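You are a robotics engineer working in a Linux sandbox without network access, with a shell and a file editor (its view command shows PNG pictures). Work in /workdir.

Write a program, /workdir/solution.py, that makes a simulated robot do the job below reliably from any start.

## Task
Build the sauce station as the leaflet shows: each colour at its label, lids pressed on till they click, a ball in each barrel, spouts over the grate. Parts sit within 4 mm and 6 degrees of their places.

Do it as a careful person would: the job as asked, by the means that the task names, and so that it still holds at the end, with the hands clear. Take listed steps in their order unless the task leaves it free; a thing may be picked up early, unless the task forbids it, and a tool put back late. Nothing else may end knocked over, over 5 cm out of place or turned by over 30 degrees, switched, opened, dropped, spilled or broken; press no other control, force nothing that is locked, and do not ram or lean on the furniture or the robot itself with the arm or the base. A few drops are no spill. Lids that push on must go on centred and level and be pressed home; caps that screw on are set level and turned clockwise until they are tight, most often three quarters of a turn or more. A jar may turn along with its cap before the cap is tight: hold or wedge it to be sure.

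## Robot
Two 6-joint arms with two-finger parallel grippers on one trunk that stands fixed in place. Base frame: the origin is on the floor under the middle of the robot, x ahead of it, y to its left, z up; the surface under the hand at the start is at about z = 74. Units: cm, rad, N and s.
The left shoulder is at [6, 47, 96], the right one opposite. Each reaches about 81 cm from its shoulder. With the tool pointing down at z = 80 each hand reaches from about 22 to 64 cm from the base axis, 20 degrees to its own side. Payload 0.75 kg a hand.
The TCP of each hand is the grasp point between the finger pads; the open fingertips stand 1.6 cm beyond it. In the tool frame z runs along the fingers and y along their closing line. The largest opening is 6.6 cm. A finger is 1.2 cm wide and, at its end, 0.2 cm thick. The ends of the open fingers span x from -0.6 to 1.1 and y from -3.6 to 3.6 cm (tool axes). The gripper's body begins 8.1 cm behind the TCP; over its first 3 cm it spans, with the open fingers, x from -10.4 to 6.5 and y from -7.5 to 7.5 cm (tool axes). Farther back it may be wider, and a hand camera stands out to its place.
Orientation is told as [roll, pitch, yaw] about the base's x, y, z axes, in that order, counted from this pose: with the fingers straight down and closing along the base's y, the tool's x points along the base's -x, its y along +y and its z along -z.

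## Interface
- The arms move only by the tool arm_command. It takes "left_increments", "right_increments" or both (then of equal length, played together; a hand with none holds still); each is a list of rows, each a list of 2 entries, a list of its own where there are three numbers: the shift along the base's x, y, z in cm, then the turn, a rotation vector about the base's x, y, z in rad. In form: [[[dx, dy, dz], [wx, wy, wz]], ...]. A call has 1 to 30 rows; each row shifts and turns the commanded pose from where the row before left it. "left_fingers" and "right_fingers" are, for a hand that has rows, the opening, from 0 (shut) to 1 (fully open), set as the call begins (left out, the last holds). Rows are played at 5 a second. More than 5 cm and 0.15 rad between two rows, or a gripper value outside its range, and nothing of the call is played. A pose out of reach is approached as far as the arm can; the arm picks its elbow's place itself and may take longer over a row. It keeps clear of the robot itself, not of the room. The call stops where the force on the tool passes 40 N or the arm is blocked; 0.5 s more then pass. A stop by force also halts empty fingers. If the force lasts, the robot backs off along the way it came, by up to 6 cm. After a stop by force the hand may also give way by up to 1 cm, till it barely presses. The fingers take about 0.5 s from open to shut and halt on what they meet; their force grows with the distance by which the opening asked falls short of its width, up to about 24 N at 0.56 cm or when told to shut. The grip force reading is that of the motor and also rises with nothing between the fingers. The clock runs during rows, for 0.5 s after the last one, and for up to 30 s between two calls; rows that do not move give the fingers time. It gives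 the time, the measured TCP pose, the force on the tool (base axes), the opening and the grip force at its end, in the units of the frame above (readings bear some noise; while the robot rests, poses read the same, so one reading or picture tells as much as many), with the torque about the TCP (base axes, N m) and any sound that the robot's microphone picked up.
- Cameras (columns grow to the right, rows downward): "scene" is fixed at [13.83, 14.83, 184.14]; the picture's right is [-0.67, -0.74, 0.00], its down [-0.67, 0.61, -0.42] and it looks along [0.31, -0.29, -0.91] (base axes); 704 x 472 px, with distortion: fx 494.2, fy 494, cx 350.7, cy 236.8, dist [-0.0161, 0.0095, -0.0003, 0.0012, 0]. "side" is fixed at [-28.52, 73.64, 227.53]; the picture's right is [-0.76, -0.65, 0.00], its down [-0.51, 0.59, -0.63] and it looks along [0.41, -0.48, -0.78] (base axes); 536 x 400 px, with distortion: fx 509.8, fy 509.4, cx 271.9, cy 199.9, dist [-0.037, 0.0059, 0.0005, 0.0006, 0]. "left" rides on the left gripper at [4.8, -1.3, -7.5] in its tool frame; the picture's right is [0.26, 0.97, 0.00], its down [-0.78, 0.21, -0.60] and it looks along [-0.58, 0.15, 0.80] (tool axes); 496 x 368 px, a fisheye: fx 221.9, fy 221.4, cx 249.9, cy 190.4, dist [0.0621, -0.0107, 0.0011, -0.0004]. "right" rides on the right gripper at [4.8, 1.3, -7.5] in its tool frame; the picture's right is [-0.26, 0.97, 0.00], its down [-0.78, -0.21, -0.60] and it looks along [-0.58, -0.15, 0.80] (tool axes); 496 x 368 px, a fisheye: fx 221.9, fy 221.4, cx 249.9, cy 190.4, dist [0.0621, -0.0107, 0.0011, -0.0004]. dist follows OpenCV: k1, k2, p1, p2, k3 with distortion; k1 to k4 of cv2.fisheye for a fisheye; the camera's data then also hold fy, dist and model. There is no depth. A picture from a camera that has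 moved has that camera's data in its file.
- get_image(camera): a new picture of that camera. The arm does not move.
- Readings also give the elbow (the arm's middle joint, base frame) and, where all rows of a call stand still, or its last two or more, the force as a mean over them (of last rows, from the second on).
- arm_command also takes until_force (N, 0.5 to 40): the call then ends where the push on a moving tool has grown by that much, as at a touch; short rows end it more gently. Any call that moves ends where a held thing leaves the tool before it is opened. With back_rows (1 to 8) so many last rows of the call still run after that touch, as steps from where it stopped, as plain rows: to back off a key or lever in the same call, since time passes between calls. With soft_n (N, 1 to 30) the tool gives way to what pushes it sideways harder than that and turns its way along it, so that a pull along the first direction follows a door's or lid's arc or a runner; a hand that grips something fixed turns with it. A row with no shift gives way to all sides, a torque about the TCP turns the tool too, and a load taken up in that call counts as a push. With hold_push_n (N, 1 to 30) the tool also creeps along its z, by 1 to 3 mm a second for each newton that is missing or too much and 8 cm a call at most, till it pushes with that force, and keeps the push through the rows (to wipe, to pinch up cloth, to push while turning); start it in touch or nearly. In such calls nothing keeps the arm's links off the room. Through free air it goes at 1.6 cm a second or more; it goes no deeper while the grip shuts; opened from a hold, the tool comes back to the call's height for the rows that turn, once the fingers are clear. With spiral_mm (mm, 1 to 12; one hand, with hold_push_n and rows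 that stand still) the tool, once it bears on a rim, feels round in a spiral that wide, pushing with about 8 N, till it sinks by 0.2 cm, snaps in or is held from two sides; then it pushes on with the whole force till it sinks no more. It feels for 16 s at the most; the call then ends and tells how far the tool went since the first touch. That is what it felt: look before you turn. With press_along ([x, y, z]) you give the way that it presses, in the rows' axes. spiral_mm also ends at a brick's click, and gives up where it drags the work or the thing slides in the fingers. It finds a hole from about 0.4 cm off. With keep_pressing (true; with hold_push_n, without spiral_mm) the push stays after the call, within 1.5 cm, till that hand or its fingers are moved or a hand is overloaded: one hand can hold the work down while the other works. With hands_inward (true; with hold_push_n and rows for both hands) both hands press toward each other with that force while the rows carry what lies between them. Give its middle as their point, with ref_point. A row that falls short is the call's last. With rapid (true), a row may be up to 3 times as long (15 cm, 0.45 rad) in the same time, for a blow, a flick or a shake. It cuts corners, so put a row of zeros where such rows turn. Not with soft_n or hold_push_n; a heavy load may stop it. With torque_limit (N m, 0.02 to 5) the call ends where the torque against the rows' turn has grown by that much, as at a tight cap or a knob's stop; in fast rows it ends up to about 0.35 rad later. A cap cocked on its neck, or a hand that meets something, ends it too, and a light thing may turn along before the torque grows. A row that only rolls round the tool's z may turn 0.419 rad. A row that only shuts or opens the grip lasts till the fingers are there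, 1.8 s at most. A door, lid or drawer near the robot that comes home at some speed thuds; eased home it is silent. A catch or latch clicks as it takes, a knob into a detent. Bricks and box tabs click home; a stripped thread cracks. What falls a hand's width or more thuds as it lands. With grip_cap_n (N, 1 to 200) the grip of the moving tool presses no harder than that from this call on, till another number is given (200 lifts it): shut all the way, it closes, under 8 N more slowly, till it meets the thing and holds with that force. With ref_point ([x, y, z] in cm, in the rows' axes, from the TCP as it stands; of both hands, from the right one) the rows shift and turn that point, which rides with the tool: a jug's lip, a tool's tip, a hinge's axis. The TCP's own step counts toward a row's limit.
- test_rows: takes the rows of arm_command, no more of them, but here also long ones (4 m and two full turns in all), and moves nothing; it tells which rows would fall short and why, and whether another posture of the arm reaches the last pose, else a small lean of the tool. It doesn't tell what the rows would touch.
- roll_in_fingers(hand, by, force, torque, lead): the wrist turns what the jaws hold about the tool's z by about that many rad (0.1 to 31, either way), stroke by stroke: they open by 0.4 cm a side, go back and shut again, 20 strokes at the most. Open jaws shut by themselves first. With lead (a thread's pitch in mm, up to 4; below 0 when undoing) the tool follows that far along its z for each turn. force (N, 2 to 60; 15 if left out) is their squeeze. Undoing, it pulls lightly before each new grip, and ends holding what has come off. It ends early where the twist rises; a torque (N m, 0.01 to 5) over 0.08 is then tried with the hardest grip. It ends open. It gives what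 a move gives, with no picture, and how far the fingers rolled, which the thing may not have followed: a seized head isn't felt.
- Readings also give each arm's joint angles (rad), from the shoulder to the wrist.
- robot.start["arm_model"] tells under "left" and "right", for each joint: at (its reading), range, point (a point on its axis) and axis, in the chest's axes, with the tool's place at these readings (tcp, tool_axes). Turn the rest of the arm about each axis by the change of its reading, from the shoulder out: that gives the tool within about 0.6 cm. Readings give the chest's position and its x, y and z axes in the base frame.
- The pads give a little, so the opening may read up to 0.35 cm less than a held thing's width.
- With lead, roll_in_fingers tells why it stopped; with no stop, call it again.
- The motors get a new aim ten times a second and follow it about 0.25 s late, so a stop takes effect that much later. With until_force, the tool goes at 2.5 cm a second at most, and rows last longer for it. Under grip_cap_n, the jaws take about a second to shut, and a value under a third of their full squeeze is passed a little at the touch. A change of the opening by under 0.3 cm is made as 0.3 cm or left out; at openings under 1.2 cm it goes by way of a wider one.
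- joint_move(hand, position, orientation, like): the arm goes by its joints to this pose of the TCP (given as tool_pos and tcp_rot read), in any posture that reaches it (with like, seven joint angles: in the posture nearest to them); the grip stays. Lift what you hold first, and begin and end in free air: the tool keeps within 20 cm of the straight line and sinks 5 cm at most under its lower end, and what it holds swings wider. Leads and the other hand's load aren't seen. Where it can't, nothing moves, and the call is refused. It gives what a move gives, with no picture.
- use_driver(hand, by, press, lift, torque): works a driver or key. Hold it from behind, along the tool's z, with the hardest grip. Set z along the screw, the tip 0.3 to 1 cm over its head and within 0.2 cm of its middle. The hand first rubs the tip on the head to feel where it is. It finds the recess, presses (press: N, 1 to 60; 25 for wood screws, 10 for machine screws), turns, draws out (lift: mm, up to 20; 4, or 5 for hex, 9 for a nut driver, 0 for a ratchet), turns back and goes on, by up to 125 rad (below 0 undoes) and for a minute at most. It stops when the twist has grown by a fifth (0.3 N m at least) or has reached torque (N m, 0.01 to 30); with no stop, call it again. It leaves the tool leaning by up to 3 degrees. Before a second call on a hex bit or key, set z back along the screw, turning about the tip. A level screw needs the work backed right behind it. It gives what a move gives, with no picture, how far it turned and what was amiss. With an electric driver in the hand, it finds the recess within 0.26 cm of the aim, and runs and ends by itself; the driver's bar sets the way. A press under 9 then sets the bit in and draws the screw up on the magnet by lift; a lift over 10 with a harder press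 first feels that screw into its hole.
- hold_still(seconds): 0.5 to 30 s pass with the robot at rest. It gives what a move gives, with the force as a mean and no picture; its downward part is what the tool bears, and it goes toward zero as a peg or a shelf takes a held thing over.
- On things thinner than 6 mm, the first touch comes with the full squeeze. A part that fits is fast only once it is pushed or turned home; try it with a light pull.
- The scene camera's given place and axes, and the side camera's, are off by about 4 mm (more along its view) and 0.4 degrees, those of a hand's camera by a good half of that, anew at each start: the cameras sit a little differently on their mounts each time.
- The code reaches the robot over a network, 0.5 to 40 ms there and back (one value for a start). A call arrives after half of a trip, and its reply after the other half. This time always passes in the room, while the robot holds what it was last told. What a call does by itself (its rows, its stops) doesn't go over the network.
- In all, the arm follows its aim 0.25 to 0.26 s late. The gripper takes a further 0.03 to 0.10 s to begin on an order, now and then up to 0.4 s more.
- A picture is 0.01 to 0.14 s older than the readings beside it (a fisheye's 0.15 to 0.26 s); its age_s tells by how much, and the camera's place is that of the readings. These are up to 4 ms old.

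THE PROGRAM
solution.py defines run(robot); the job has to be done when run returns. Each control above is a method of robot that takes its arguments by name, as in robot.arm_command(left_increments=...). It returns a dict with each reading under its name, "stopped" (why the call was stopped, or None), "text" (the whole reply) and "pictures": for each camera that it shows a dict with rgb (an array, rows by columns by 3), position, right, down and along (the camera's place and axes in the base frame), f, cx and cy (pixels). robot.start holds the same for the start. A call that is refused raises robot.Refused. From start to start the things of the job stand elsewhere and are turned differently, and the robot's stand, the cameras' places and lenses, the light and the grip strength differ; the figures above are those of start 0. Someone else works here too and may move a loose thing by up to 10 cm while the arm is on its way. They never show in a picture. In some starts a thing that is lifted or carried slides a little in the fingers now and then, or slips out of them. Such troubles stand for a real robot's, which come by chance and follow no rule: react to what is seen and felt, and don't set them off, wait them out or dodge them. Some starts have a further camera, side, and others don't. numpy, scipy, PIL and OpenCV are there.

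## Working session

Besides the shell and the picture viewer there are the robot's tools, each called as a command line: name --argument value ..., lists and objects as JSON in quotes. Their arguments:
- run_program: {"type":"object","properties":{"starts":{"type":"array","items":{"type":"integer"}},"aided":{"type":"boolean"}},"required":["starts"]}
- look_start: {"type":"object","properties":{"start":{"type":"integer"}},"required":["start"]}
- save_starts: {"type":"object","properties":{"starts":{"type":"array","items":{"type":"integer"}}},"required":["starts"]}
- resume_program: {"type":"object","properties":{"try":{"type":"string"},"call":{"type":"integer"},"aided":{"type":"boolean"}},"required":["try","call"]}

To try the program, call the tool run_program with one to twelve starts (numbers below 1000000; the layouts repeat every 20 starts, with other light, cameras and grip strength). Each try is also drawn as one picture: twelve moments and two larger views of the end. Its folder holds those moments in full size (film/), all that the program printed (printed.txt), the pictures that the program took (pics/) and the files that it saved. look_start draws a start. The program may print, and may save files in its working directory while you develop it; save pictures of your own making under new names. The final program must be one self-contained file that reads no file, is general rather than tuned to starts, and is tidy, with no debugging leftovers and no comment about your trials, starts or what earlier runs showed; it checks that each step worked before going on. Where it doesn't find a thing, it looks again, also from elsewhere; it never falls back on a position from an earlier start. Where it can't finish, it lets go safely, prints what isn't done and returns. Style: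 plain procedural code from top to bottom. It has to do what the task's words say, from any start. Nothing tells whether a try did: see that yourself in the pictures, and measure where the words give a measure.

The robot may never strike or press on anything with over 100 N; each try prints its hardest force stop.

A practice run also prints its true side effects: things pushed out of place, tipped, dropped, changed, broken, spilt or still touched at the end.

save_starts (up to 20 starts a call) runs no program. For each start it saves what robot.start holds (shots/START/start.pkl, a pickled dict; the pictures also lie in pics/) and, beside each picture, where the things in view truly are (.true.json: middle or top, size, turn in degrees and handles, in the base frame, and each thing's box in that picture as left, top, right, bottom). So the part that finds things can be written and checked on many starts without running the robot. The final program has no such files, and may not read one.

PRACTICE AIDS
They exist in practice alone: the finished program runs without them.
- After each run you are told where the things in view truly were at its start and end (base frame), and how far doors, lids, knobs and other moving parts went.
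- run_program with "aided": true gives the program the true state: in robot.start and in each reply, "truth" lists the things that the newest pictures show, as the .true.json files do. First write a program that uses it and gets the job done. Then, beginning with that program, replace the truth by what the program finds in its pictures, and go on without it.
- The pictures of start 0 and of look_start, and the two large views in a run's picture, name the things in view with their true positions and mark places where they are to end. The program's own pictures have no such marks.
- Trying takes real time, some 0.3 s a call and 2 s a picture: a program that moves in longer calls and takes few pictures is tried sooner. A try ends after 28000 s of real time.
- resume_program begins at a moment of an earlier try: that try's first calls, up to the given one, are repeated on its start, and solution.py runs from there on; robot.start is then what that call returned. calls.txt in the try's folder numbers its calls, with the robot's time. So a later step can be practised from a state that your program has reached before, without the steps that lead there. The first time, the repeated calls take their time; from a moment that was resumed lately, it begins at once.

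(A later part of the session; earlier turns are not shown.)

View /workdir/runs/035_start339/film.png

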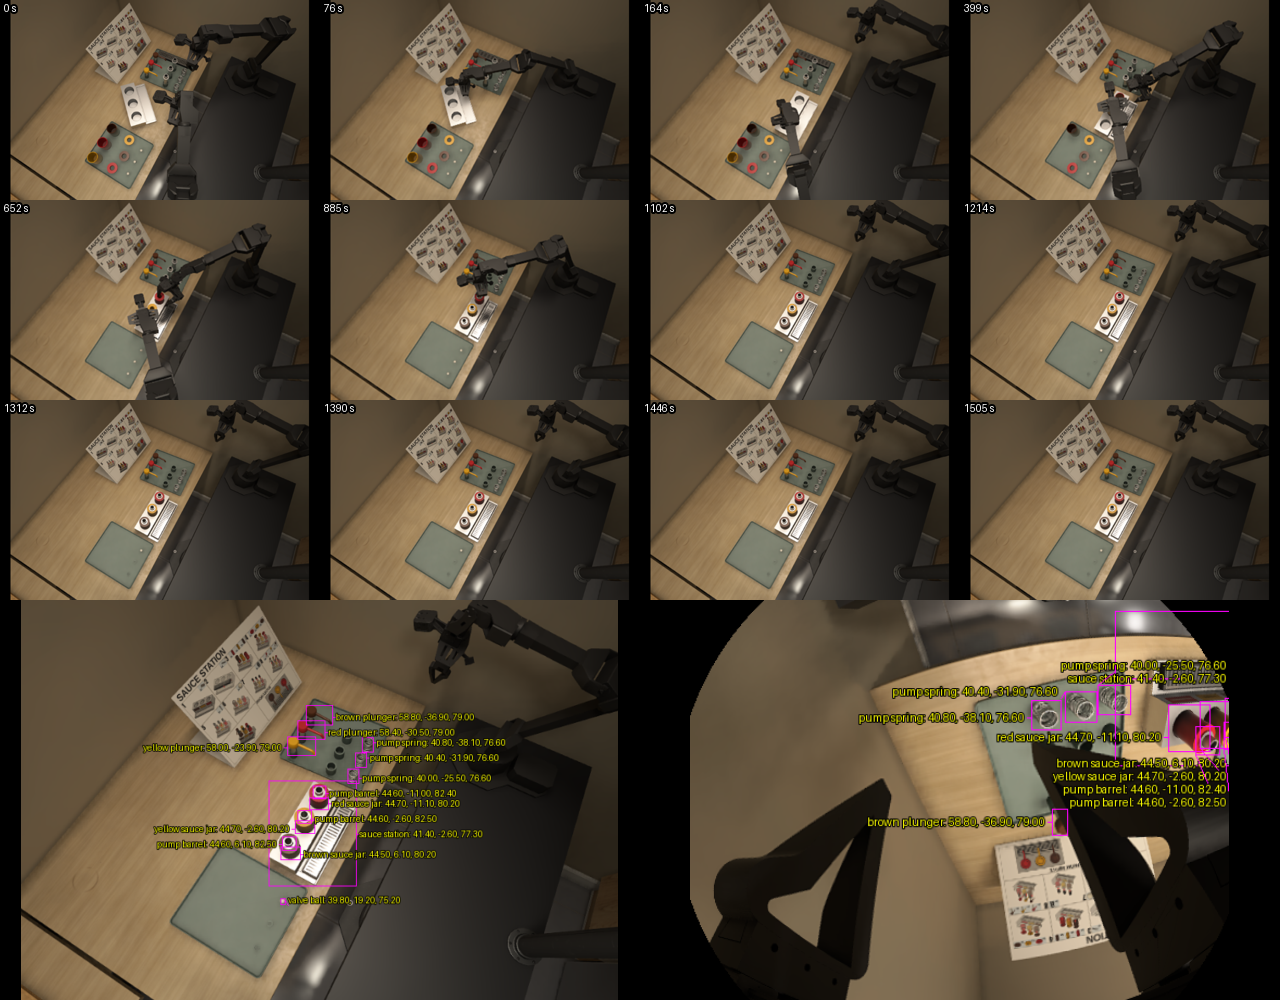

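```bash
cd /workdir && cat src/i_job.py | sed -n 1,330p
```

```text
# ---------------------------------------------------------------- building

STEPS = (("grate", "right"), ("jar", "left"), ("lid", "left"), ("barrel", "right"),
         ("ball", "left"), ("spring", "right"), ("plunger", "right"))
# What a part goes into, the height of that thing's mouth, and how far the part's foot sinks below it.
SEATS = {"grate": ("station", APRON_TOP, APRON_TOP - RECESS_FLOOR), "jar": ("station", BLOCK_TOP, BLOCK_TOP - HOLE_FLOOR),
         "lid": ("jar", JAR_TOP, LID_RIM), "barrel": ("lid", LID_TOP, FLANGE_LOW), "ball": ("barrel", BARREL_TOP, -0.15),
         "spring": ("barrel", BARREL_TOP, BARREL_TOP - FLANGE_HIGH),
         "plunger": ("barrel", BARREL_TOP, BARREL_TOP - FLANGE_HIGH - SPRING_TOP + HEAD_LOW)}
GRATE_ROLL, PRESS_WIDTH, PRESS_TIP = 0.28, 3.9, np.array([0.75, 0, FINGERTIP])


def seat(kind, hole):
    """The thing that a part goes into, and the middle of its mouth in that thing's frame."""
    base, height, _ = SEATS[kind]
    if base != "station":
        return BUILT[base, hole], np.array([0, 0, height])
    return base, np.array([(hole - 1) * HOLE_PITCH, HOLE_Y if kind == "jar" else (RECESS_FRONT + RECESS_BACK) / 2, height])


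def over_seat(kind, hole, gap, turn=0.0):
    """A part's pose with its foot so far above the mouth; the grate is rolled away from the block."""
    base, mouth = seat(kind, hole)
    frame = flat_pose(*(apply(where(base), mouth) + (0, 0, gap)), yaw_of(where("station")))
    if kind == "grate":
        frame = frame @ pose((0, -GRATE_Y, 0.2), spin(0, GRATE_ROLL)) @ pose((0, GRATE_Y, 0))
    return frame @ flat_pose(0, 0, 0, turn)


def sink_of(name):
    """How far a held part is lowered into its seat; fingers on a plunger's rod have to stop over the spring."""
    return SEATS[NODES[name]["kind"]][2] - (HEAD_LOW - ROD_GRIP[0] + 1.2) * by_rod(name)


def hover_gap(kind):
    return 4.2 if kind == "plunger" else 2.0


def offset(name, hole, gap):
    """How far a part's foot is from where it should be at this height over the mouth."""
    return where(name)[:3, 3] - over_seat(NODES[name]["kind"], hole, gap)[:3, 3]


def tool_for(name, frame):
    return frame @ inverse(NODES[name]["pose"])


def holds(hand, name):
    """Whether the fingers stand as they do round this part; on a ball's seat ring they stand a little wider."""
    kind = NODES[name]["kind"]
    return -0.6 < ARMS[hand]["width"] - grip_of(name)[2] < (-0.05 if kind == "ball" else 0.4)


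def set_loose(name, frame):
    put(name, "table", inverse(where("table")) @ frame, resting_spread(NODES[name]["kind"], frame))


def set_seated(name, hole):
    kind = NODES[name]["kind"]
    base, mouth = seat(kind, hole)
    put(name, base, flat_pose(*(mouth - (0, 0, SEATS[kind][2])), yaw_of(inverse(where(base)) @ where(name))),
        spread(0.12, 0.15, 1, 4 * (kind in YAW_STEPS)))


def let_fall(name):
    """Notes that a part is loose again, probably under where it last was."""
    frame = where(name)
    set_loose(name, flat_pose(*frame[:2, 3], ground(frame[None, :3, 3])[0], yaw_of(frame)))


def seek(robot, hand, name):
    """Looks for a loose part round its last place, and then from several sides wherever the fixed camera suggests."""
    kind, scene = NODES[name]["kind"], overview(robot)
    sides = ((hand, 1.1, 24, 0), (hand, 0.8, 28, 0.7), (OTHER[hand], 0.8, 28, 0), (hand, 0.9, 24, -0.7))
    if name in TAKEN_FROM:
        CHANGES[name] = new_edges(scene, name)
    for attempt in range(3):
        if attempt == 2:
            CHANGES.pop(name, None)
        if attempt:
            search(CHANGES.get(name, scene), name, where("station")[:3, 3], 45, LEAST_MATCH[kind] - 0.1, fallen=True)
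            NODES[name]["sure"] = False
        for eye, down, distance, aside in sides if attempt else sides[:2]:
            place = apply(where(name), middle_of(kind))
            view = show(robot, eye, place[None], down, distance, bearing(eye, place) + aside)
            if view:
                review(view)
                if search(view, name, place, 16, LEAST_MATCH[kind] + 0.08, fallen=True) or NODES[name]["sure"]:
                    return
        TRIED.append(where(name))
    raise Mishap(f"the {kind} cannot be found")


def stages(kind, hole):
    """A part's seat, and after it the free seats in which the part can wait for a new grip or for the other hand."""
    spare = [other for other in range(3) if other != hole and (kind, other) not in BUILT and kind not in ("grate", "ball")]
    return [hole] + sorted(spare, key=lambda other: abs(other - hole))


def choose_grip(usual, name, hole):
    """The hand for a part, and that hand's pose in the part's frame."""
    kind = NODES[name]["kind"]
    for stage, hand in product(stages(kind, hole), (usual, OTHER[usual])):
        hold, cost = plan_grip(hand, name, over_seat(kind, stage, -sink_of(name)), sink_of(name) + hover_gap(kind))
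        note("plan", name, hand, cost, np.degrees(np.pi - lean_of(hold)), stage)  #dev
        if np.isfinite(cost):
            return hand, hold
    NODES[name]["sure"] = False
    raise Mishap(f"the {kind} is out of reach")


def make_way(robot, hand, joints):
    """Takes the other hand home if it stands near this posture."""
    if clearances(hand, [joints, raised(hand, joints, 6)])[OTHER[hand]].min() < 3:
        travel(robot, OTHER[hand], home(OTHER[hand]))


def reach_for(robot, hand, name, hold):
    """Brings the open fingers over a part and checks it there; gives the tool's pose for the grip."""
    kind, planned = NODES[name]["kind"], where(name)
    above = apply(planned, SHAPES[kind]["edges"][:, :3])[:, 2].max() - apply(planned @ hold, (0, 0, grip_of(name)[1]))[2] + 2.2
    ready = raised(hand, posture(hand, planned @ hold), above + 3)
    make_way(robot, hand, ready)
    travel(robot, hand, ready, FULL_WIDTH)
    sync(robot, hand)
    for last in (False, True):
        view = look(robot, hand)
        review(view)
        note("before", name, match(view, name))  #dev
        NODES[name]["sure"], frame = shows(view, name), where(name)
        if kind not in ("grate", "plunger"):
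            frame = frame @ flat_pose(0, 0, 0, -yaw_of(inverse(planned) @ frame))
        moved = np.linalg.norm((frame - planned)[:3, 3]) > 2 or np.linalg.norm(turn_between(planned, frame)) > 0.2
        expect(NODES[name]["sure"] and not moved, f"the {kind} is not where it was")
        if not last:
            glide(robot, hand, shifted(frame @ hold, (0, 0, above)), width=opening(name, 1.2))
    settle(robot, hand, shifted(frame @ hold, (0, 0, above)), (0, 0, 0), 0.2, 0.6)
    return frame @ hold


def close_on(robot, hand, name, goal):
    """Lowers the fingers round a part and shuts them; higher up again where they meet a ball's seat ring."""
    kind = NODES[name]["kind"]
    glide(robot, hand, goal, 0.9, opening(name, 0.8))
    note("down", (where(hand) - goal)[:3, 3])  #dev
    expect(np.linalg.norm((where(hand) - goal)[:3, 3]) < 1.1, f"the fingers do not get round the {kind}")
    for lift in (0, 0.15, 0.3):
        settle(robot, hand, shifted(goal, (0, 0, lift)), (0, 0, 0), 0.12, 0.09 if kind == "ball" else 0.22)
        note("at grip", (inverse(goal) @ where(hand))[:3, 3])  #dev
        expect(np.linalg.norm((where(hand) - goal)[:3, 3]) < 0.55, f"the fingers do not get round the {kind}")
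        play(robot, hand, [], 0, rest=6)
        note("grip", kind, ARMS[hand]["width"])  #dev
        if holds(hand, name) or kind != "ball" or ARMS[hand]["width"] < BALL_R:
            break
        play(robot, hand, [], opening(name, 0.6), rest=4)
    NODES[name]["sure"] = False
    expect(holds(hand, name), f"the fingers missed the {kind}")


def fetch(robot, usual, name, hole, colour):
    """Takes a part from where it is and lifts it clear."""
    kind = NODES[name]["kind"]
    TRIED.append(where(name))
    hand, hold = choose_grip(usual, name, hole)
    goal = reach_for(robot, hand, name, hold)
    expect(colour is None or by_colour(kind)[colour] == name, f"the {kind} has another colour")
    close_on(robot, hand, name, goal)
    TAKEN_FROM[name], held = where(name), inverse(where(hand)) @ where(name)
    CHANGES.pop(name, None)
    put(name, hand, shifted(held, (0, -apply(held, (0, 0, grip_of(name)[0]))[1], 0)), spread(0.15, 0.12, 0, 0))
    swing(name, 5 if has_fallen(name) else 1.5)
    rise(robot, hand, max(6, way_out(name)))
    unsettle("jar tray" if kind in ("jar", "lid", "ball") else "pump tray", 0.2)
    view = look(robot, hand)
    note("lifted", name, match(view, name), ARMS[hand]["width"])  #dev
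    expect(holds(hand, name), f"the {kind} slipped out")
    if kind != "ball" and (match(view, name) or 1) < 0.2:
        glide(robot, hand, goal, 0.6, free=False)
        let_go(robot, hand, name)
        raise Mishap(f"what the fingers hold does not look like the {kind}")


def way_out(name):
    """How far a held part has to rise to be clear of any seat that it may be in."""
    kind = NODES[name]["kind"]
    feet = np.array([over_seat(kind, hole, 0)[:3, 3] for hole in range(3)
                     if SEATS[kind][0] == "station" or (SEATS[kind][0], hole) in BUILT])
    near = feet[np.linalg.norm((feet - where(name)[:3, 3])[:, :2], axis=1) < 3]
    return near[0, 2] + hover_gap(kind) - where(name)[2, 3] if len(near) else 0


def let_go(robot, hand, name):
    """Opens the fingers, and draws them out from under the head of a plunger that they have held by its rod."""
    under_head = by_rod(name) and not lies(where(name))
    play(robot, hand, [], opening(name, 1.5 if under_head else 0.4), rest=4)
    set_loose(name, where(name))
    if under_head:
        glide(robot, hand, shifted(where(hand), -3 * unit(where(hand)[:3, 2] * (1, 1, 0))), 0.6, free=False)


def watch(robot, hand, frame, name, postures):
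    """Has the other hand look at a held part's foot as it will be in this pose, clear of these postures."""
    sights = np.r_[ring(grip_of(name)[2] / 2, 0, 10)[:, :3], ring(0.8, 1.5, 6)[:, :3]]
    show(robot, OTHER[hand], apply(frame, sights), 0.55, 17, None, postures)


def put_back(robot, hand, name):
    """Sets a held part down where it was taken from."""
    above = shifted(TAKEN_FROM[name], (0, 0, SOCKET_TOP + 0.5))
    postures = [posture(hand, tool_for(name, frame)) for frame in (above, TAKEN_FROM[name])]
    watch(robot, hand, above, name, postures + [raised(hand, postures[0], 4)])
    travel(robot, hand, raised(hand, postures[0], 2))
    unsettle(name, 0.5)
    for _ in range(3):
        for camera in HANDS:
            look(robot, camera)
        settle(robot, hand, tool_for(name, above), NODES[name]["pose"][:3, 3], 0.08, 0.5)
    glide(robot, hand, tool_for(name, TAKEN_FROM[name]), 0.5, free=False)
    expect(where(name)[2, 3] - TAKEN_FROM[name][2, 3] < 1.0, f"the {NODES[name]['kind']} cannot be put back")
    let_go(robot, hand, name)
    rise(robot, hand, 6)


def line_up(robot, hand, name, hole, turn):
    """Brings a held part to just over its seat, under the eyes of both hands."""
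    kind = NODES[name]["kind"]
    loosen(name, spread(0.08, 0.08, 0, 0))
    swing(name, 2)
    if ("jar", hole) in BUILT:
        loosen(BUILT["jar", hole], spread(0.05, 0, 0.12, 0))
    for attempt in range(7):
        views = [look(robot, camera) for camera in (OTHER[hand], hand)]
        miss, lean = offset(name, hole, 0.5), turn_between(where(name), over_seat(kind, hole, 0, turn))
        note("align", miss, np.degrees(lean), [match(view, name) for view in views], [match(view, "station") for view in views])  #dev
        expect(holds(hand, name), f"the {kind} slipped out")
        expect(any(shows(view, "station") for view in views), "the station is not where it was")
        if kind != "ball" and not any(shows(view, name) for view in views):
            unsettle(name, 2)
        elif attempt and np.hypot(*miss[:2]) < 0.07 + 0.02 * attempt and abs(miss[2]) < 0.45 and np.hypot(*lean[:2]) < 0.04:
            return
        else:
            if np.hypot(*miss[:2]) > 0.5 and miss[2] > 0.5:
                glide(robot, hand, tool_for(name, over_seat(kind, hole, 0.5 + miss[2], turn)), 0.8)
            settle(robot, hand, tool_for(name, over_seat(kind, hole, 0.5, turn)), NODES[name]["pose"][:3, 3], 0.06)
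    raise Mishap(f"the {kind} cannot be lined up")


def lower(robot, hand, name, hole, turn):
    """Lowers a part into its seat in stages, and checks at each that it has not caught."""
    kind, sink = NODES[name]["kind"], sink_of(name)
    for depth, step in [(1.2, 0.4), (sink, 0.8)] if sink > 2 else [(sink, 0.3)]:
        beyond = 0.25 if depth == sink and kind != "ball" else 0
        glide(robot, hand, tool_for(name, over_seat(kind, hole, -depth - beyond, turn)), step, free=False)
        loosen(name, spread(0.03, 0.2, 0, 0))
        swing(name, 0.5)
        look(robot, OTHER[hand])
        miss = offset(name, hole, -depth)
        note("lowered", depth, miss, np.degrees(lean_of(where(name))))  #dev
        expect(holds(hand, name), f"the {kind} slipped out")
        expect(miss[2] < (0.45 if depth == sink else 0.8) and np.hypot(*miss[:2]) < (0.9 if sink > 1 else 0.45),
               f"the {kind} does not go in")


def inspect(robot, name):
    """Whether a part is seen in or at its seat; looks from other sides and more widely before it says no."""
    top = apply(where(name), [(0, 0, SHAPES[NODES[name]["kind"]]["edges"][:, 2].max())])
    for aside in (None, 0.6, -0.6, 0):
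        for eye in HANDS:
            view = look(robot, eye) if aside is None else show(robot, eye, top, 0.8, 20, bearing(eye, top[0]) + aside)
            if view and NODES[name]["kind"] == "plunger" and turn_to_fit(view, name):
                observe(view)
            note("inspect", name, eye, view and match(view, name))  #dev
            NODES[name]["sure"] |= bool(view and shows(view, name, 0.03))
        if NODES[name]["sure"]:
            return True
        if aside:
            unsettle(name, 1.5)
    return False


def sits_right(name, hole):
    """Whether a part is believed to be in its seat, level and turned the right way."""
    kind, frame = NODES[name]["kind"], where(name)
    base, mouth = seat(kind, hole)
    miss = frame[:3, 3] - apply(where(base), mouth - (0, 0, SEATS[kind][2]))
    yaw = wrap(yaw_of(frame) - yaw_of(where("station")))
    note("placed", name, miss, np.degrees(lean_of(frame)), np.degrees(yaw))  #dev
    return (np.hypot(*miss[:2]) < 0.4 and abs(miss[2]) < (0.45 if kind == "lid" else 0.35) and lean_of(frame) < 0.09
            and (kind != "plunger" or abs(yaw) < 0.065) and (kind != "grate" or abs(miss @ frame[:3, 0]) < 0.3))


def unseat(name):
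    """Notes that a part has to be taken up again from where it is."""
    set_loose(name, where(name))
    NODES[name]["sure"] = True


def turn_ball(hand, name, hole):
    """A ball has no axis, so the hand may hold it over its seat at any tilt."""
    tilts = np.radians(np.arange(0, 81, 5))
    grips = [grip_on(name, tilt, azimuth) for tilt in tilts for azimuth in AROUND]
    costs = posture_costs(hand, over_seat("ball", hole, 0.15) @ grips, opening(name, 0.4), (0, 1.5, 3))
    turn = grips[(costs + 2 * np.repeat(tilts, len(AROUND)) ** 2).argmin()][:3, :3].T
    put(name, hand, pose(apply(NODES[name]["pose"], (0, 0, BALL_R)) - BALL_R * turn[:, 2], turn), spread(0.05, 0.05, 0, 0))


def choose_seat(hand, name, hole):
    """The seat that a held part can reach, and its best turn there; a plunger that goes in askew is set right afterwards."""
    kind, sink = NODES[name]["kind"], sink_of(name)
    turns = np.array([0, np.pi]) if kind == "grate" else AROUND
    for stage in stages(kind, hole):
        costs = posture_costs(hand, [tool_for(name, over_seat(kind, stage, -sink, turn)) for turn in turns], opening(name, 0.2),
                              (0, 2.5, sink + hover_gap(kind)), has_fallen(name))
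        if kind == "plunger":
            costs += np.where(abs(np.sin(turns)) > 0.9, np.inf, (6 if by_rod(name) else 30) * (turns != 0) + wrap(turns) ** 2)
        note("place", name, stage, costs.min(), np.degrees(turns[costs.argmin()]))  #dev
        if np.isfinite(costs.min()):
            return stage, turns[costs.argmin()]
    raise Mishap(f"the {kind}'s seat is out of reach")


def build_in(robot, hand, name, wanted):
    """Carries a held part to its seat, lines it up, lowers it, lets go and checks it."""
    kind = NODES[name]["kind"]
    if kind == "ball":
        turn_ball(hand, name, wanted)
    hole, turn = choose_seat(hand, name, wanted)
    gaps = (0.5, hover_gap(kind), -sink_of(name))
```

```bash
cd /workdir && ls runs/035_start339/pics/*.png | sed 's/.*\///' | tr '\n' ' ' | fold -w 200 | tail -22; sed -n 540,720p runs/035_start339/calls.txt | awk '{printf "%s:%s:%s  ", $1,$2,substr($4,1,3)} END{print ""}' | fold -w 200
```

```text
000_left.png 000_right.png 000_scene.png 000_side.png 009_scene.png 012_left.png 015_left.png 019_right.png 022_right.png 028_right.png 032_right.png 046_right.png 050_right.png 070_right.png 077_left
.png 089_left.png 094_scene.png 097_right.png 100_right.png 104_right.png 108_left.png 112_left.png 113_right.png 120_left.png 121_right.png 128_left.png 129_right.png 131_left.png 135_left.png 136_ri
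ght.png 142_scene.png 146_left.png 153_scene.png 156_left.png 160_left.png 162_left.png 166_left.png 168_right.png 172_right.png 173_left.png 179_right.png 180_left.png 182_right.png 183_left.png 185_
right.png 187_right.png 192_left.png 193_right.png 196_left.png 198_left.png 208_left.png 210_right.png 214_right.png 215_left.png 221_right.png 222_left.png 228_right.png 229_left.png 236_right.png 2
37_left.png 239_right.png 241_right.png 245_left.png 246_right.png 249_left.png 251_left.png 256_left.png 258_right.png 260_right.png 261_left.png 267_right.png 268_left.png 275_right.png 276_left.png
 278_right.png 280_right.png 284_left.png 285_right.png 291_scene.png 295_left.png 297_left.png 303_left.png 306_right.png 309_right.png 310_left.png 317_right.png 318_left.png 320_right.png 321_left.
png 323_right.png 328_left.png 329_right.png 331_left.png 332_right.png 341_left.png 343_left.png 349_left.png 351_right.png 354_right.png 355_left.png 361_right.png 362_left.png 367_right.png 368_lef
t.png 370_right.png 375_left.png 376_right.png 378_left.png 379_right.png 391_left.png 393_left.png 398_left.png 400_right.png 402_right.png 403_left.png 409_right.png 410_left.png 412_right.png 416_l
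eft.png 417_right.png 419_left.png 420_right.png 436_scene.png 439_right.png 441_right.png 447_right.png 449_left.png 453_left.png 454_right.png 459_left.png 462_left.png 464_left.png 465_right.png 47
1_left.png 472_right.png 479_left.png 480_right.png 484_left.png 485_right.png 487_left.png 489_left.png 493_left.png 494_right.png 498_right.png 500_right.png 504_right.png 507_left.png 510_left.png 
511_right.png 517_left.png 518_right.png 521_left.png 522_right.png 524_left.png 526_left.png 530_left.png 531_right.png 534_right.png 537_right.png 542_right.png 544_left.png 546_left.png 547_right.p
ng 553_left.png 554_right.png 556_left.png 558_left.png 562_left.png 563_right.png 569_scene.png 572_left.png 574_left.png 578_left.png 581_right.png 584_right.png 585_left.png 591_right.png 592_left.
png 596_right.png 597_left.png 599_right.png 608_left.png 612_left.png 614_left.png 624_left.png 626_right.png 629_right.png 630_left.png 634_right.png 635_left.png 637_right.png 643_left.png 648_left
.png 653_scene.png 655_left.png 657_left.png 659_right.png 661_right.png 665_scene.png 667_right.png 669_right.png 674_scene.png 676_right.png 678_right.png 681_scene.png 683_right.png 685_right.png 6
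90_scene.png 692_right.png 694_right.png 697_scene.png 699_right.png 701_right.png 706_scene.png 708_right.png 710_right.png 713_scene.png 715_right.png 717_right.png 722_scene.png 724_right.png 726_r
ight.png 729_scene.png 731_right.png 733_right.png 738_scene.png 740_right.png 742_right.png 745_scene.png 747_right.png 749_right.png 754_scene.png 756_right.png 758_right.png 761_scene.png 763_right
.png 765_right.png 770_scene.png 772_right.png 774_right.png 777_scene.png 779_right.png 781_right.png 786_scene.png 788_right.png 790_right.png 793_scene.png 795_right.png 797_right.png 802_scene.png
 804_right.png 806_right.png 809_scene.png 811_right.png 813_right.png 818_scene.png 820_right.png 822_right.png 825_scene.png 827_right.png 829_right.png 540:936.4:arm  541:936.4:get  542:936.7:get  543:938.1:arm  544:939.2:arm  545:940.3:arm  546:940.4:get  547:940.6:get  548:942.5:arm  549:942.5:get  550:944.2:arm  551:946.2:arm  552:947.7:arm  553:9
54.3:arm  554:955.6:arm  555:962.3:arm  556:965.2:arm  557:965.2:get  558:974.5:arm  559:980.2:arm  560:980.9:joi  561:980.9:get  562:982.6:arm  563:982.7:get  564:984.5:arm  565:985.6:arm  566:986.7:
arm  567:987.8:arm  568:989.0:arm  569:990.1:arm  570:992.0:arm  571:994.4:arm  572:994.4:get  573:1001.6:arm  574:1001.6:get  575:1008.8:arm  576:1012.4:arm  577:1012.4:get  578:1012.6:get  579:1014.
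5:arm  580:1015.7:arm  581:1016.8:arm  582:1016.8:get  583:1017.0:get  584:1018.5:arm  585:1018.5:get  586:1020.2:arm  587:1022.2:arm  588:1023.7:arm  589:1030.2:arm  590:1036.9:arm  591:1036.9:get  5
92:1045.6:arm  593:1049.7:arm  594:1050.5:joi  595:1050.5:get  596:1052.8:arm  597:1054.5:arm  598:1060.6:arm  599:1062.2:arm  600:1062.2:get  601:1068.7:arm  602:1068.7:get  603:1076.3:arm  604:1076.
3:get  605:1084.0:arm  606:1084.0:get  607:1087.3:arm  608:1087.3:get  609:1095.1:arm  610:1097.2:arm  611:1101.6:arm  612:1101.6:get  613:1107.6:arm  614:1107.6:get  615:1111.2:arm  616:1111.2:get  6
17:1114.0:arm  618:1115.7:arm  619:1117.3:arm  620:1121.2:arm  621:1121.2:get  622:1127.7:arm  623:1127.7:get  624:1131.4:arm  625:1131.4:get  626:1134.2:arm  627:1138.5:arm  628:1138.6:get  629:1144.
9:arm  630:1144.9:get  631:1149.0:arm  632:1149.0:get  633:1151.8:arm  634:1153.5:arm  635:1155.0:arm  636:1159.0:arm  637:1159.0:get  638:1165.0:arm  639:1165.0:get  640:1168.7:arm  641:1168.7:get  6
42:1171.9:arm  643:1176.3:arm  644:1176.3:get  645:1182.4:arm  646:1182.4:get  647:1186.4:arm  648:1186.4:get  649:1189.7:arm  650:1191.4:arm  651:1193.0:arm  652:1197.2:arm  653:1197.2:get  654:1203.
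5:arm  655:1203.5:get  656:1207.2:arm  657:1207.2:get  658:1209.9:arm  659:1214.3:arm  660:1214.3:get  661:1220.0:arm  662:1220.1:get  663:1223.4:arm  664:1223.4:get  665:1226.2:arm  666:1228.0:arm  6
67:1229.5:arm  668:1233.5:arm  669:1233.5:get  670:1239.8:arm  671:1239.9:get  672:1243.5:arm  673:1243.5:get  674:1246.5:arm  675:1250.9:arm  676:1250.9:get  677:1257.0:arm  678:1257.0:get  679:1260.
8:arm  680:1260.8:get  681:1264.0:arm  682:1265.8:arm  683:1267.3:arm  684:1271.3:arm  685:1271.3:get  686:1277.8:arm  687:1277.8:get  688:1282.9:arm  689:1282.9:get  690:1286.1:arm  691:1290.4:arm  6
92:1290.4:get  693:1296.9:arm  694:1296.9:get  695:1301.4:arm  696:1301.4:get  697:1304.3:arm  698:1306.0:arm  699:1307.6:arm  700:1311.5:arm  701:1311.5:get  702:1317.6:arm  703:1317.6:get  704:1322.
1:arm  705:1322.1:get  706:1324.8:arm  707:1329.1:arm  708:1329.1:get  709:1335.2:arm  710:1335.2:get  711:1339.7:arm  712:1339.7:get  713:1343.0:arm  714:1344.8:arm  715:1346.3:arm  716:1350.3:arm  7
17:1350.3:get  718:1356.7:arm  719:1356.7:get  720:1361.6:arm  
```

```bash
cd /workdir && sed -n 330,640p src/i_job.py
```

```text
    gaps = (0.5, hover_gap(kind), -sink_of(name))
    postures = [posture(hand, tool_for(name, over_seat(kind, hole, gap, turn))) for gap in gaps]
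    watch(robot, hand, over_seat(kind, hole, 0.5), name, postures + [raised(hand, postures[2], 6)])
    travel(robot, hand, posture(hand, tool_for(name, over_seat(kind, hole, hover_gap(kind), turn))))
    line_up(robot, hand, name, hole, turn)
    lower(robot, hand, name, hole, turn)
    let_go(robot, hand, name)
    set_seated(name, hole)
    unsettle("station", 0.1)
    rise(robot, hand, 4)
    rise(robot, hand, 2, FULL_WIDTH)
    confirm(robot, name, hole)
    if hole != wanted:
        unseat(BUILT.pop((kind, hole)))
        raise Mishap(f"the {kind} has only got as far as a nearer seat")


def confirm(robot, name, hole):
    """Counts a part as built in if it is seen to sit right, and as loose if not."""
    kind = NODES[name]["kind"]
    BUILT.pop((kind, hole), None)
    if not (ball_inside(robot, name, hole) if kind == "ball" else inspect(robot, name)):
        let_fall(name)
        raise Mishap(f"the {kind} is not in its seat")
    if kind != "ball" and not sits_right(name, hole):
        unseat(name)
        raise Mishap(f"the {kind} does not sit right")
    BUILT[kind, hole] = name


def overhang(name):
    """How far along the recess the grate lies off its place; 0 unless it lies in line with the recess."""
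    ends = apply(inverse(where("station")) @ where(name), [(-GRATE_X, 0, 0), (GRATE_X, 0, 0)]) - seat("grate", 1)[1]
    return ends[:, 0].mean() if abs(ends[:, 1:]).max() < 0.8 else 0


def push_home(robot, name):
    """Pushes a grate with one end on the rim of the recess along until it drops in; the block leaves no room for a grip."""
    side, height = np.sign(overhang(name)), APRON_TOP + 0.75 + FINGERTIP - PEG[2]
    start, end = (np.array([side * (GRATE_X + out), -5, height]) for out in (abs(overhang(name)) + 2, 0.1))
    above, way = start + (0, 0, 8), -side * where("station")[:3, 0]
    hand = min(HANDS, key=lambda hand: np.linalg.norm(apply(where("station"), start) - SHOULDER[hand]))
    travel(robot, OTHER[hand], home(OTHER[hand]), FULL_WIDTH)
    lean = choose_lean(hand, apply(where("station"), [start, end]), way, (0, -0.25, -0.45), name)
    travel(robot, hand, peg_posture(hand, apply(where("station"), above), way, lean), FULL_WIDTH)
    expect(shows(look(robot, hand), "station"), "the station is not where it was")
    for first, last in ((above, start), (start, end), (end, start), (start, above)):
        points = apply(where("station"), np.linspace(first, last, 11)[1:])
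        follow(robot, hand, [peg_posture(hand, point, way, lean) for point in points], 0, free=False)
    set_seated(name, 1)
    unsettle("station", 0.3)
    show(robot, hand, apply(where("station"), [(side * x, -5, APRON_TOP) for x in (6, 9, 12)]), 1.2, 15)
    confirm(robot, name, 1)


def hemmed_in(hand, name):
    """Whether the grate lies so near the other parts on its tray that the open hand has no room round it."""
    x, y, _ = apply(inverse(where("pump tray")), where(name)[:3, 3])
    return (SOCKET_PITCH < x < GRATE_PLACE and PUMP_TRAY_NEAR < y < PUMP_TRAY_FAR
            and not np.isfinite(plan_grip(hand, name, over_seat("grate", 1, 0), 3)[1]))


def rake_out(robot, hand, name):
    """Draws the grate back to its place on the tray with the shut fingertips, which go down between the other parts."""
    alongs, turns = np.arange(-5, 5.1, 0.5), [tool_turn(np.pi / 2, tilt) for tilt in TILTS[5:9]]
    starts = [pose((along, GRATE_Y + 1.5, 0.8) - turn @ PRESS_TIP, turn) for along in alongs for turn in turns]
    costs = posture_costs(hand, where(name) @ starts, 0, (0, 6, 13)) + 0.1 * np.repeat(alongs, len(turns)) ** 2
    expect(np.isfinite(costs.min()), "the grate is out of reach")
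    travel(robot, hand, raised(hand, posture(hand, where(name) @ starts[costs.argmin()]), 13), FULL_WIDTH)
    look(robot, hand)
    play(robot, hand, [], 0, rest=4)
    start, way = where(name) @ starts[costs.argmin()], where("pump tray")[:3, 0]
    length = GRATE_PLACE - apply(inverse(where("pump tray")), where(name)[:3, 3])[0]
    note("rake", costs.min(), alongs[costs.argmin() // 4], costs.argmin() % 4, length)  #dev
    glide(robot, hand, start, 0.6)
    note("rake down", (where(hand) - start)[:3, 3])  #dev
    glide(robot, hand, shifted(start, (length + 0.3) * way), 0.3, free=False)
    note("raked", (where(hand) - start)[:3, 3], ARMS[hand]["force"])  #dev
    rise(robot, hand, 13)
    set_loose(name, shifted(where(name), length * way))
    seek(robot, hand, name)


def dark_disc(view, barrel):
    """Whether a dark disc of a ball's size shows at the bottom of a barrel, whose bare floor is light."""
    shifts = np.array([[(x, y, 0)] for x, y in product(np.linspace(-0.3, 0.3, 7), repeat=2)])
    rims = [project(view, apply(relative(view, barrel)[0], shifts + ring(r, BALL_SEAT, 24)[:, :3])) for r in (0.6, 1.0)]
    inside, outside = (sample(view["rgb"].astype(np.float32), rim).mean(2) + 1 for rim in rims)
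    note("bore", match(view, barrel), np.percentile(outside / inside, 20, axis=1).max(), " ".join(HEARD))  #dev
    return np.percentile(outside / inside, 20, axis=1).max() > 1.095


def ball_inside(robot, name, hole):
    """Looks straight down a barrel, and counts this ball as built in if one lies there."""
    barrel = BUILT["barrel", hole]
    for hand in HANDS:
        travel(robot, OTHER[hand], home(OTHER[hand]))
        joints = overhead(hand, apply(where(barrel), (0, 0, BARREL_TOP)))
        if joints is not None:
            travel(robot, hand, joints, FULL_WIDTH)
            view = look(robot, hand)
            if shows(view, barrel) and dark_disc(view, barrel):
                put(name, barrel, flat_pose(0, 0, BALL_SEAT - BALL_R), np.zeros(6))
                NODES[name]["lost"], BUILT["ball", hole] = True, name
                return True
    return False


def choose_press(top):
    """The hand that best presses on a point, and its turn."""
    for hand in HANDS:
        turns = [tool_turn(bearing(hand, top) + aside, tilt) for aside in (0, -0.3, 0.3) for tilt in TILTS[2:]]
        tools = [pose(top + (0, 0, 0.3) - turn @ PRESS_TIP, turn) for turn in turns]
        costs = posture_costs(hand, tools, PRESS_WIDTH, (0, 2.5, 4)) + [2 * (np.pi - lean_of(turn)) ** 2 for turn in turns]
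        if np.isfinite(costs.min()):
            return hand, turns[costs.argmin()]
    raise Mishap("the lid is out of reach")


def press_lid(robot, name):
    """Presses on a lid with both fingertips, harder and harder, until it clicks."""
    top = apply(where(name), (0, 0, LID_TOP))
    hand, turn = choose_press(top)
    arm, ready = ARMS[hand], posture(hand, pose(top + (0, 0, 2.5) - turn @ PRESS_TIP, turn))
    make_way(robot, hand, ready)
    travel(robot, hand, ready, PRESS_WIDTH)
    expect(any([shows(look(robot, camera), name) for camera in HANDS]), "the lid is not where it was")
    top = apply(where(name), (0, 0, LID_TOP))
    settle(robot, hand, pose(top + (0, 0, 0.5) - turn @ PRESS_TIP, turn), PRESS_TIP, 0.12)
    touch = posture(hand, pose(top - turn @ PRESS_TIP, turn))
    torque = joint_torques(hand, touch, top, (0, 0, -1))
    rest = touch - expected_lag(hand, touch, np.sign(torque))
    for force in (3, 9, 15, 21, 27):
        play(robot, hand, np.linspace(arm["aim"], rest + force * torque / STIFFNESS, 5)[1:])
        slide = apply(where(hand), PRESS_TIP) - top
        note("press", force, slide, arm["force"], " ".join(HEARD))  #dev
        if "snap" in HEARD and force > 12 or np.linalg.norm(slide) > 1.0:
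            break
    play(robot, hand, np.linspace(arm["aim"], rest, 6)[1:])
    unsettle("station", 0.2)
    rise(robot, hand, 4)
    expect("snap" in HEARD, "the lid does not click")


def recover(robot):
    """Takes the hands clear after a mishap, and notes what they have lost."""
    for hand in HANDS:
        for name in carried(hand):
            unsettle(name)
            if not holds(hand, name):
                let_fall(name)
        if not carried(hand) and ARMS[hand]["width"] < FULL_WIDTH - 0.3:
            play(robot, hand, [], min(ARMS[hand]["width"] + 1.0, FULL_WIDTH), rest=3)
        rise(robot, hand, max([3] + [way_out(name) for name in carried(hand)]))
    for name in FURNITURE:
        unsettle(name, 0.3)
    for (kind, _), name in BUILT.items():
        if kind == "jar":
            loosen(name, spread(0.07, 0, 0.2, 0))


def part_for(hand, kind, hole, colour):
    """The part for a seat: the one that is in it or in a hand, else the one of this colour or the handiest."""
    if (kind, hole) in BUILT or in_hand():
        return BUILT.get((kind, hole)) or in_hand()[0]
    if colour:
        expect(is_loose(by_colour(kind)[colour]), f"there is no {colour} {kind} left")
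        return by_colour(kind)[colour]
    loose = [name for name in things() if NODES[name]["kind"] == kind and is_loose(name)]
    seated = {name: 40 if np.hypot(*offset(name, hole, 0)[:2]) < 3 else 10 for name in loose if way_out(name) > 0}
    return min(loose, key=lambda name: min(plan_grip(hand, name, over_seat(kind, hole, 0), 3)[1], 30)
               + 20 * (not NODES[name]["sure"]) - seated.get(name, 0))


def assemble(robot, usual, kind, hole, colour):
    """Puts one part into its seat; after a mishap it goes on from what it then sees, and after three with a new grip."""
    name, trouble, failures_in_hand = None, None, 0
    HEARD.clear()
    TRIED.clear()
    for _ in range(12):
        try:
            if trouble:
                was_held = name in in_hand()
                recover(robot)
                failures_in_hand = failures_in_hand + 1 if in_hand() else 0
                if "station" in str(trouble):
                    find_station(robot, OTHER[usual])
                if failures_in_hand >= 3:
                    put_back(robot, NODES[in_hand()[0]]["parent"], in_hand()[0])
                if kind == "ball" and name in TAKEN_FROM and not in_hand() and ball_inside(robot, name, hole):
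                    return
                if kind != "ball" and was_held and is_loose(name) and np.hypot(*offset(name, hole, 0)[:2]) < 1.5:
                    set_seated(name, hole)
                    confirm(robot, name, hole)
                if name and colour is None and is_loose(name) and not NODES[name]["sure"]:
                    with suppress(Mishap):
                        seek(robot, usual, name)
            name = part_for(usual, kind, hole, colour)
            if is_loose(name) and not NODES[name]["sure"]:
                seek(robot, usual, name)
            if is_loose(name) and kind == "grate" and overhang(name):
                push_home(robot, name)
            if is_loose(name) and kind == "grate" and hemmed_in(usual, name):
                rake_out(robot, usual, name)
            if is_loose(name):
                fetch(robot, usual, name, hole, colour)
            if (kind, hole) not in BUILT:
                build_in(robot, NODES[name]["parent"], name, hole)
            if kind == "lid":
                press_lid(robot, name)
            return
        except Mishap as mishap:
            note("MISHAP", name, mishap)  #dev
            print("mishap", _Proxy.calls, name, str(mishap)[:90].replace("stopped in ", "").split(";")[0])  #dev
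            trouble = mishap
    raise trouble


def find_furniture(robot):
    """Finds the jar tray on the left, the pump tray on the right and the station between them."""
    areas = {"jar tray": (38, 22, TABLE_Z), "pump tray": (45, -34, TABLE_Z), "station": (48, -4, TABLE_Z)}
    for name, centre in areas.items():
        put(name, "table", flat_pose(*centre[:2]), STANDING[name], name)
        NODES[name]["lost"] = True
    view = photograph(robot, "scene")
    for name, centre in areas.items():
        search(view, name, np.array(centre), 25, 0.3)
    if things():
        observe(view)
    for name, hand, down in product(areas, HANDS, (1.1, 0.8)):
        joints = viewpoint(hand, np.array([areas[name]]), down, 44) if NODES[name]["lost"] else None
        if joints is not None:
            travel(robot, hand, joints)
            search(photograph(robot, hand), name, np.array(areas[name]), 30, LEAST_MATCH[name])
            travel(robot, hand, home(hand))
    for name in areas:
        expect(name in things(), f"the {name} cannot be found")


def survey(robot):
    """Finds the trays, the station and the parts."""
    for hand in HANDS:
        sync(robot, hand)
        follow(robot, hand, swing_path(ARMS[hand]["joints"], home(hand)), FULL_WIDTH)
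    find_furniture(robot)
    lay_out_kit()
    for hand, tray, middle in (("left", "jar tray", (0, 10, 3)), ("right", "pump tray", (3, 3, 5))):
        target = apply(where(tray), [middle])
        for down, aside in ((1.1, 0), (0.8, 0.5 if hand == "left" else -0.5)):
            view = show(robot, hand, target, down, 32, bearing(hand, target[0]) + aside)
            if view:
                review(view)
        travel(robot, hand, home(hand))


def read_labels(robot):
    """The colour that each hole's label asks for."""
    for hand, aside in product(("right", "left"), (0, 0.5, -0.5)):
        if all(f"label {hole}" in HUES for hole in range(3)):
            break
        show(robot, hand, apply(where("station"), [(x, BLOCK_FRONT - 0.2, 5) for x in (-9, 0, 9)]), 0.6, 26,
             yaw_of(where("station")) + np.pi / 2 + aside)
    expect(sum(f"label {hole}" in HUES for hole in range(3)) >= 2, "the labels cannot be read")
    return {int(label[-1]): colour for colour, label in by_colour("label").items()}


def holes_for(kind, hand):
    """The holes in the order in which a hand does them, the farthest first."""
    if kind == "grate":
        return [1]
    return sorted(range(3), key=lambda hole: -np.linalg.norm(over_seat("jar", hole, 0)[:3, 3] - SHOULDER[hand]))


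def check_spouts(robot, labels):
    """Looks along each spout, as a hand at one plunger may have brushed another, and sets right any that has turned."""
    for hole in holes_for("plunger", "right"):
        name, facing = BUILT["plunger", hole], yaw_of(where("station")) + np.pi / 2
        spout = apply(where(name), [(0, y, SPOUT_Z) for y in (0, -3, -6)])
        eye = min(HANDS, key=lambda hand: abs(wrap(bearing(hand, spout[0]) - facing)))
        travel(robot, OTHER[eye], home(OTHER[eye]))
        loosen(name, spread(0.02, 0.05, 0.2, 3))
        NODES[name]["sure"] = False
        show(robot, eye, spout, 1.0, 20, facing)
        try:
            confirm(robot, name, hole)
        except Mishap as mishap:
            print("mishap", _Proxy.calls, name, mishap)  #dev
            assemble(robot, "right", "plunger", hole, labels[hole])


def withdraw(robot):
    """Sets down whatever is still held and takes both hands clear."""
    for name in in_hand():
        with suppress(Mishap):
            put_back(robot, NODES[name]["parent"], name)
    for hand in HANDS * 2:
        with suppress(Mishap):
            travel(robot, hand, home(hand), None if carried(hand) else FULL_WIDTH)


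def run(robot):
    begin(robot.start)
    to_do = [kind for kind, _ in STEPS]
    try:
        survey(robot)
        bring_station_near(robot)
        labels = read_labels(robot)
        note(labels)  #dev
        for kind, hand in STEPS:
            EARLIER.update(overview(robot))
            for hole in holes_for(kind, hand):
```

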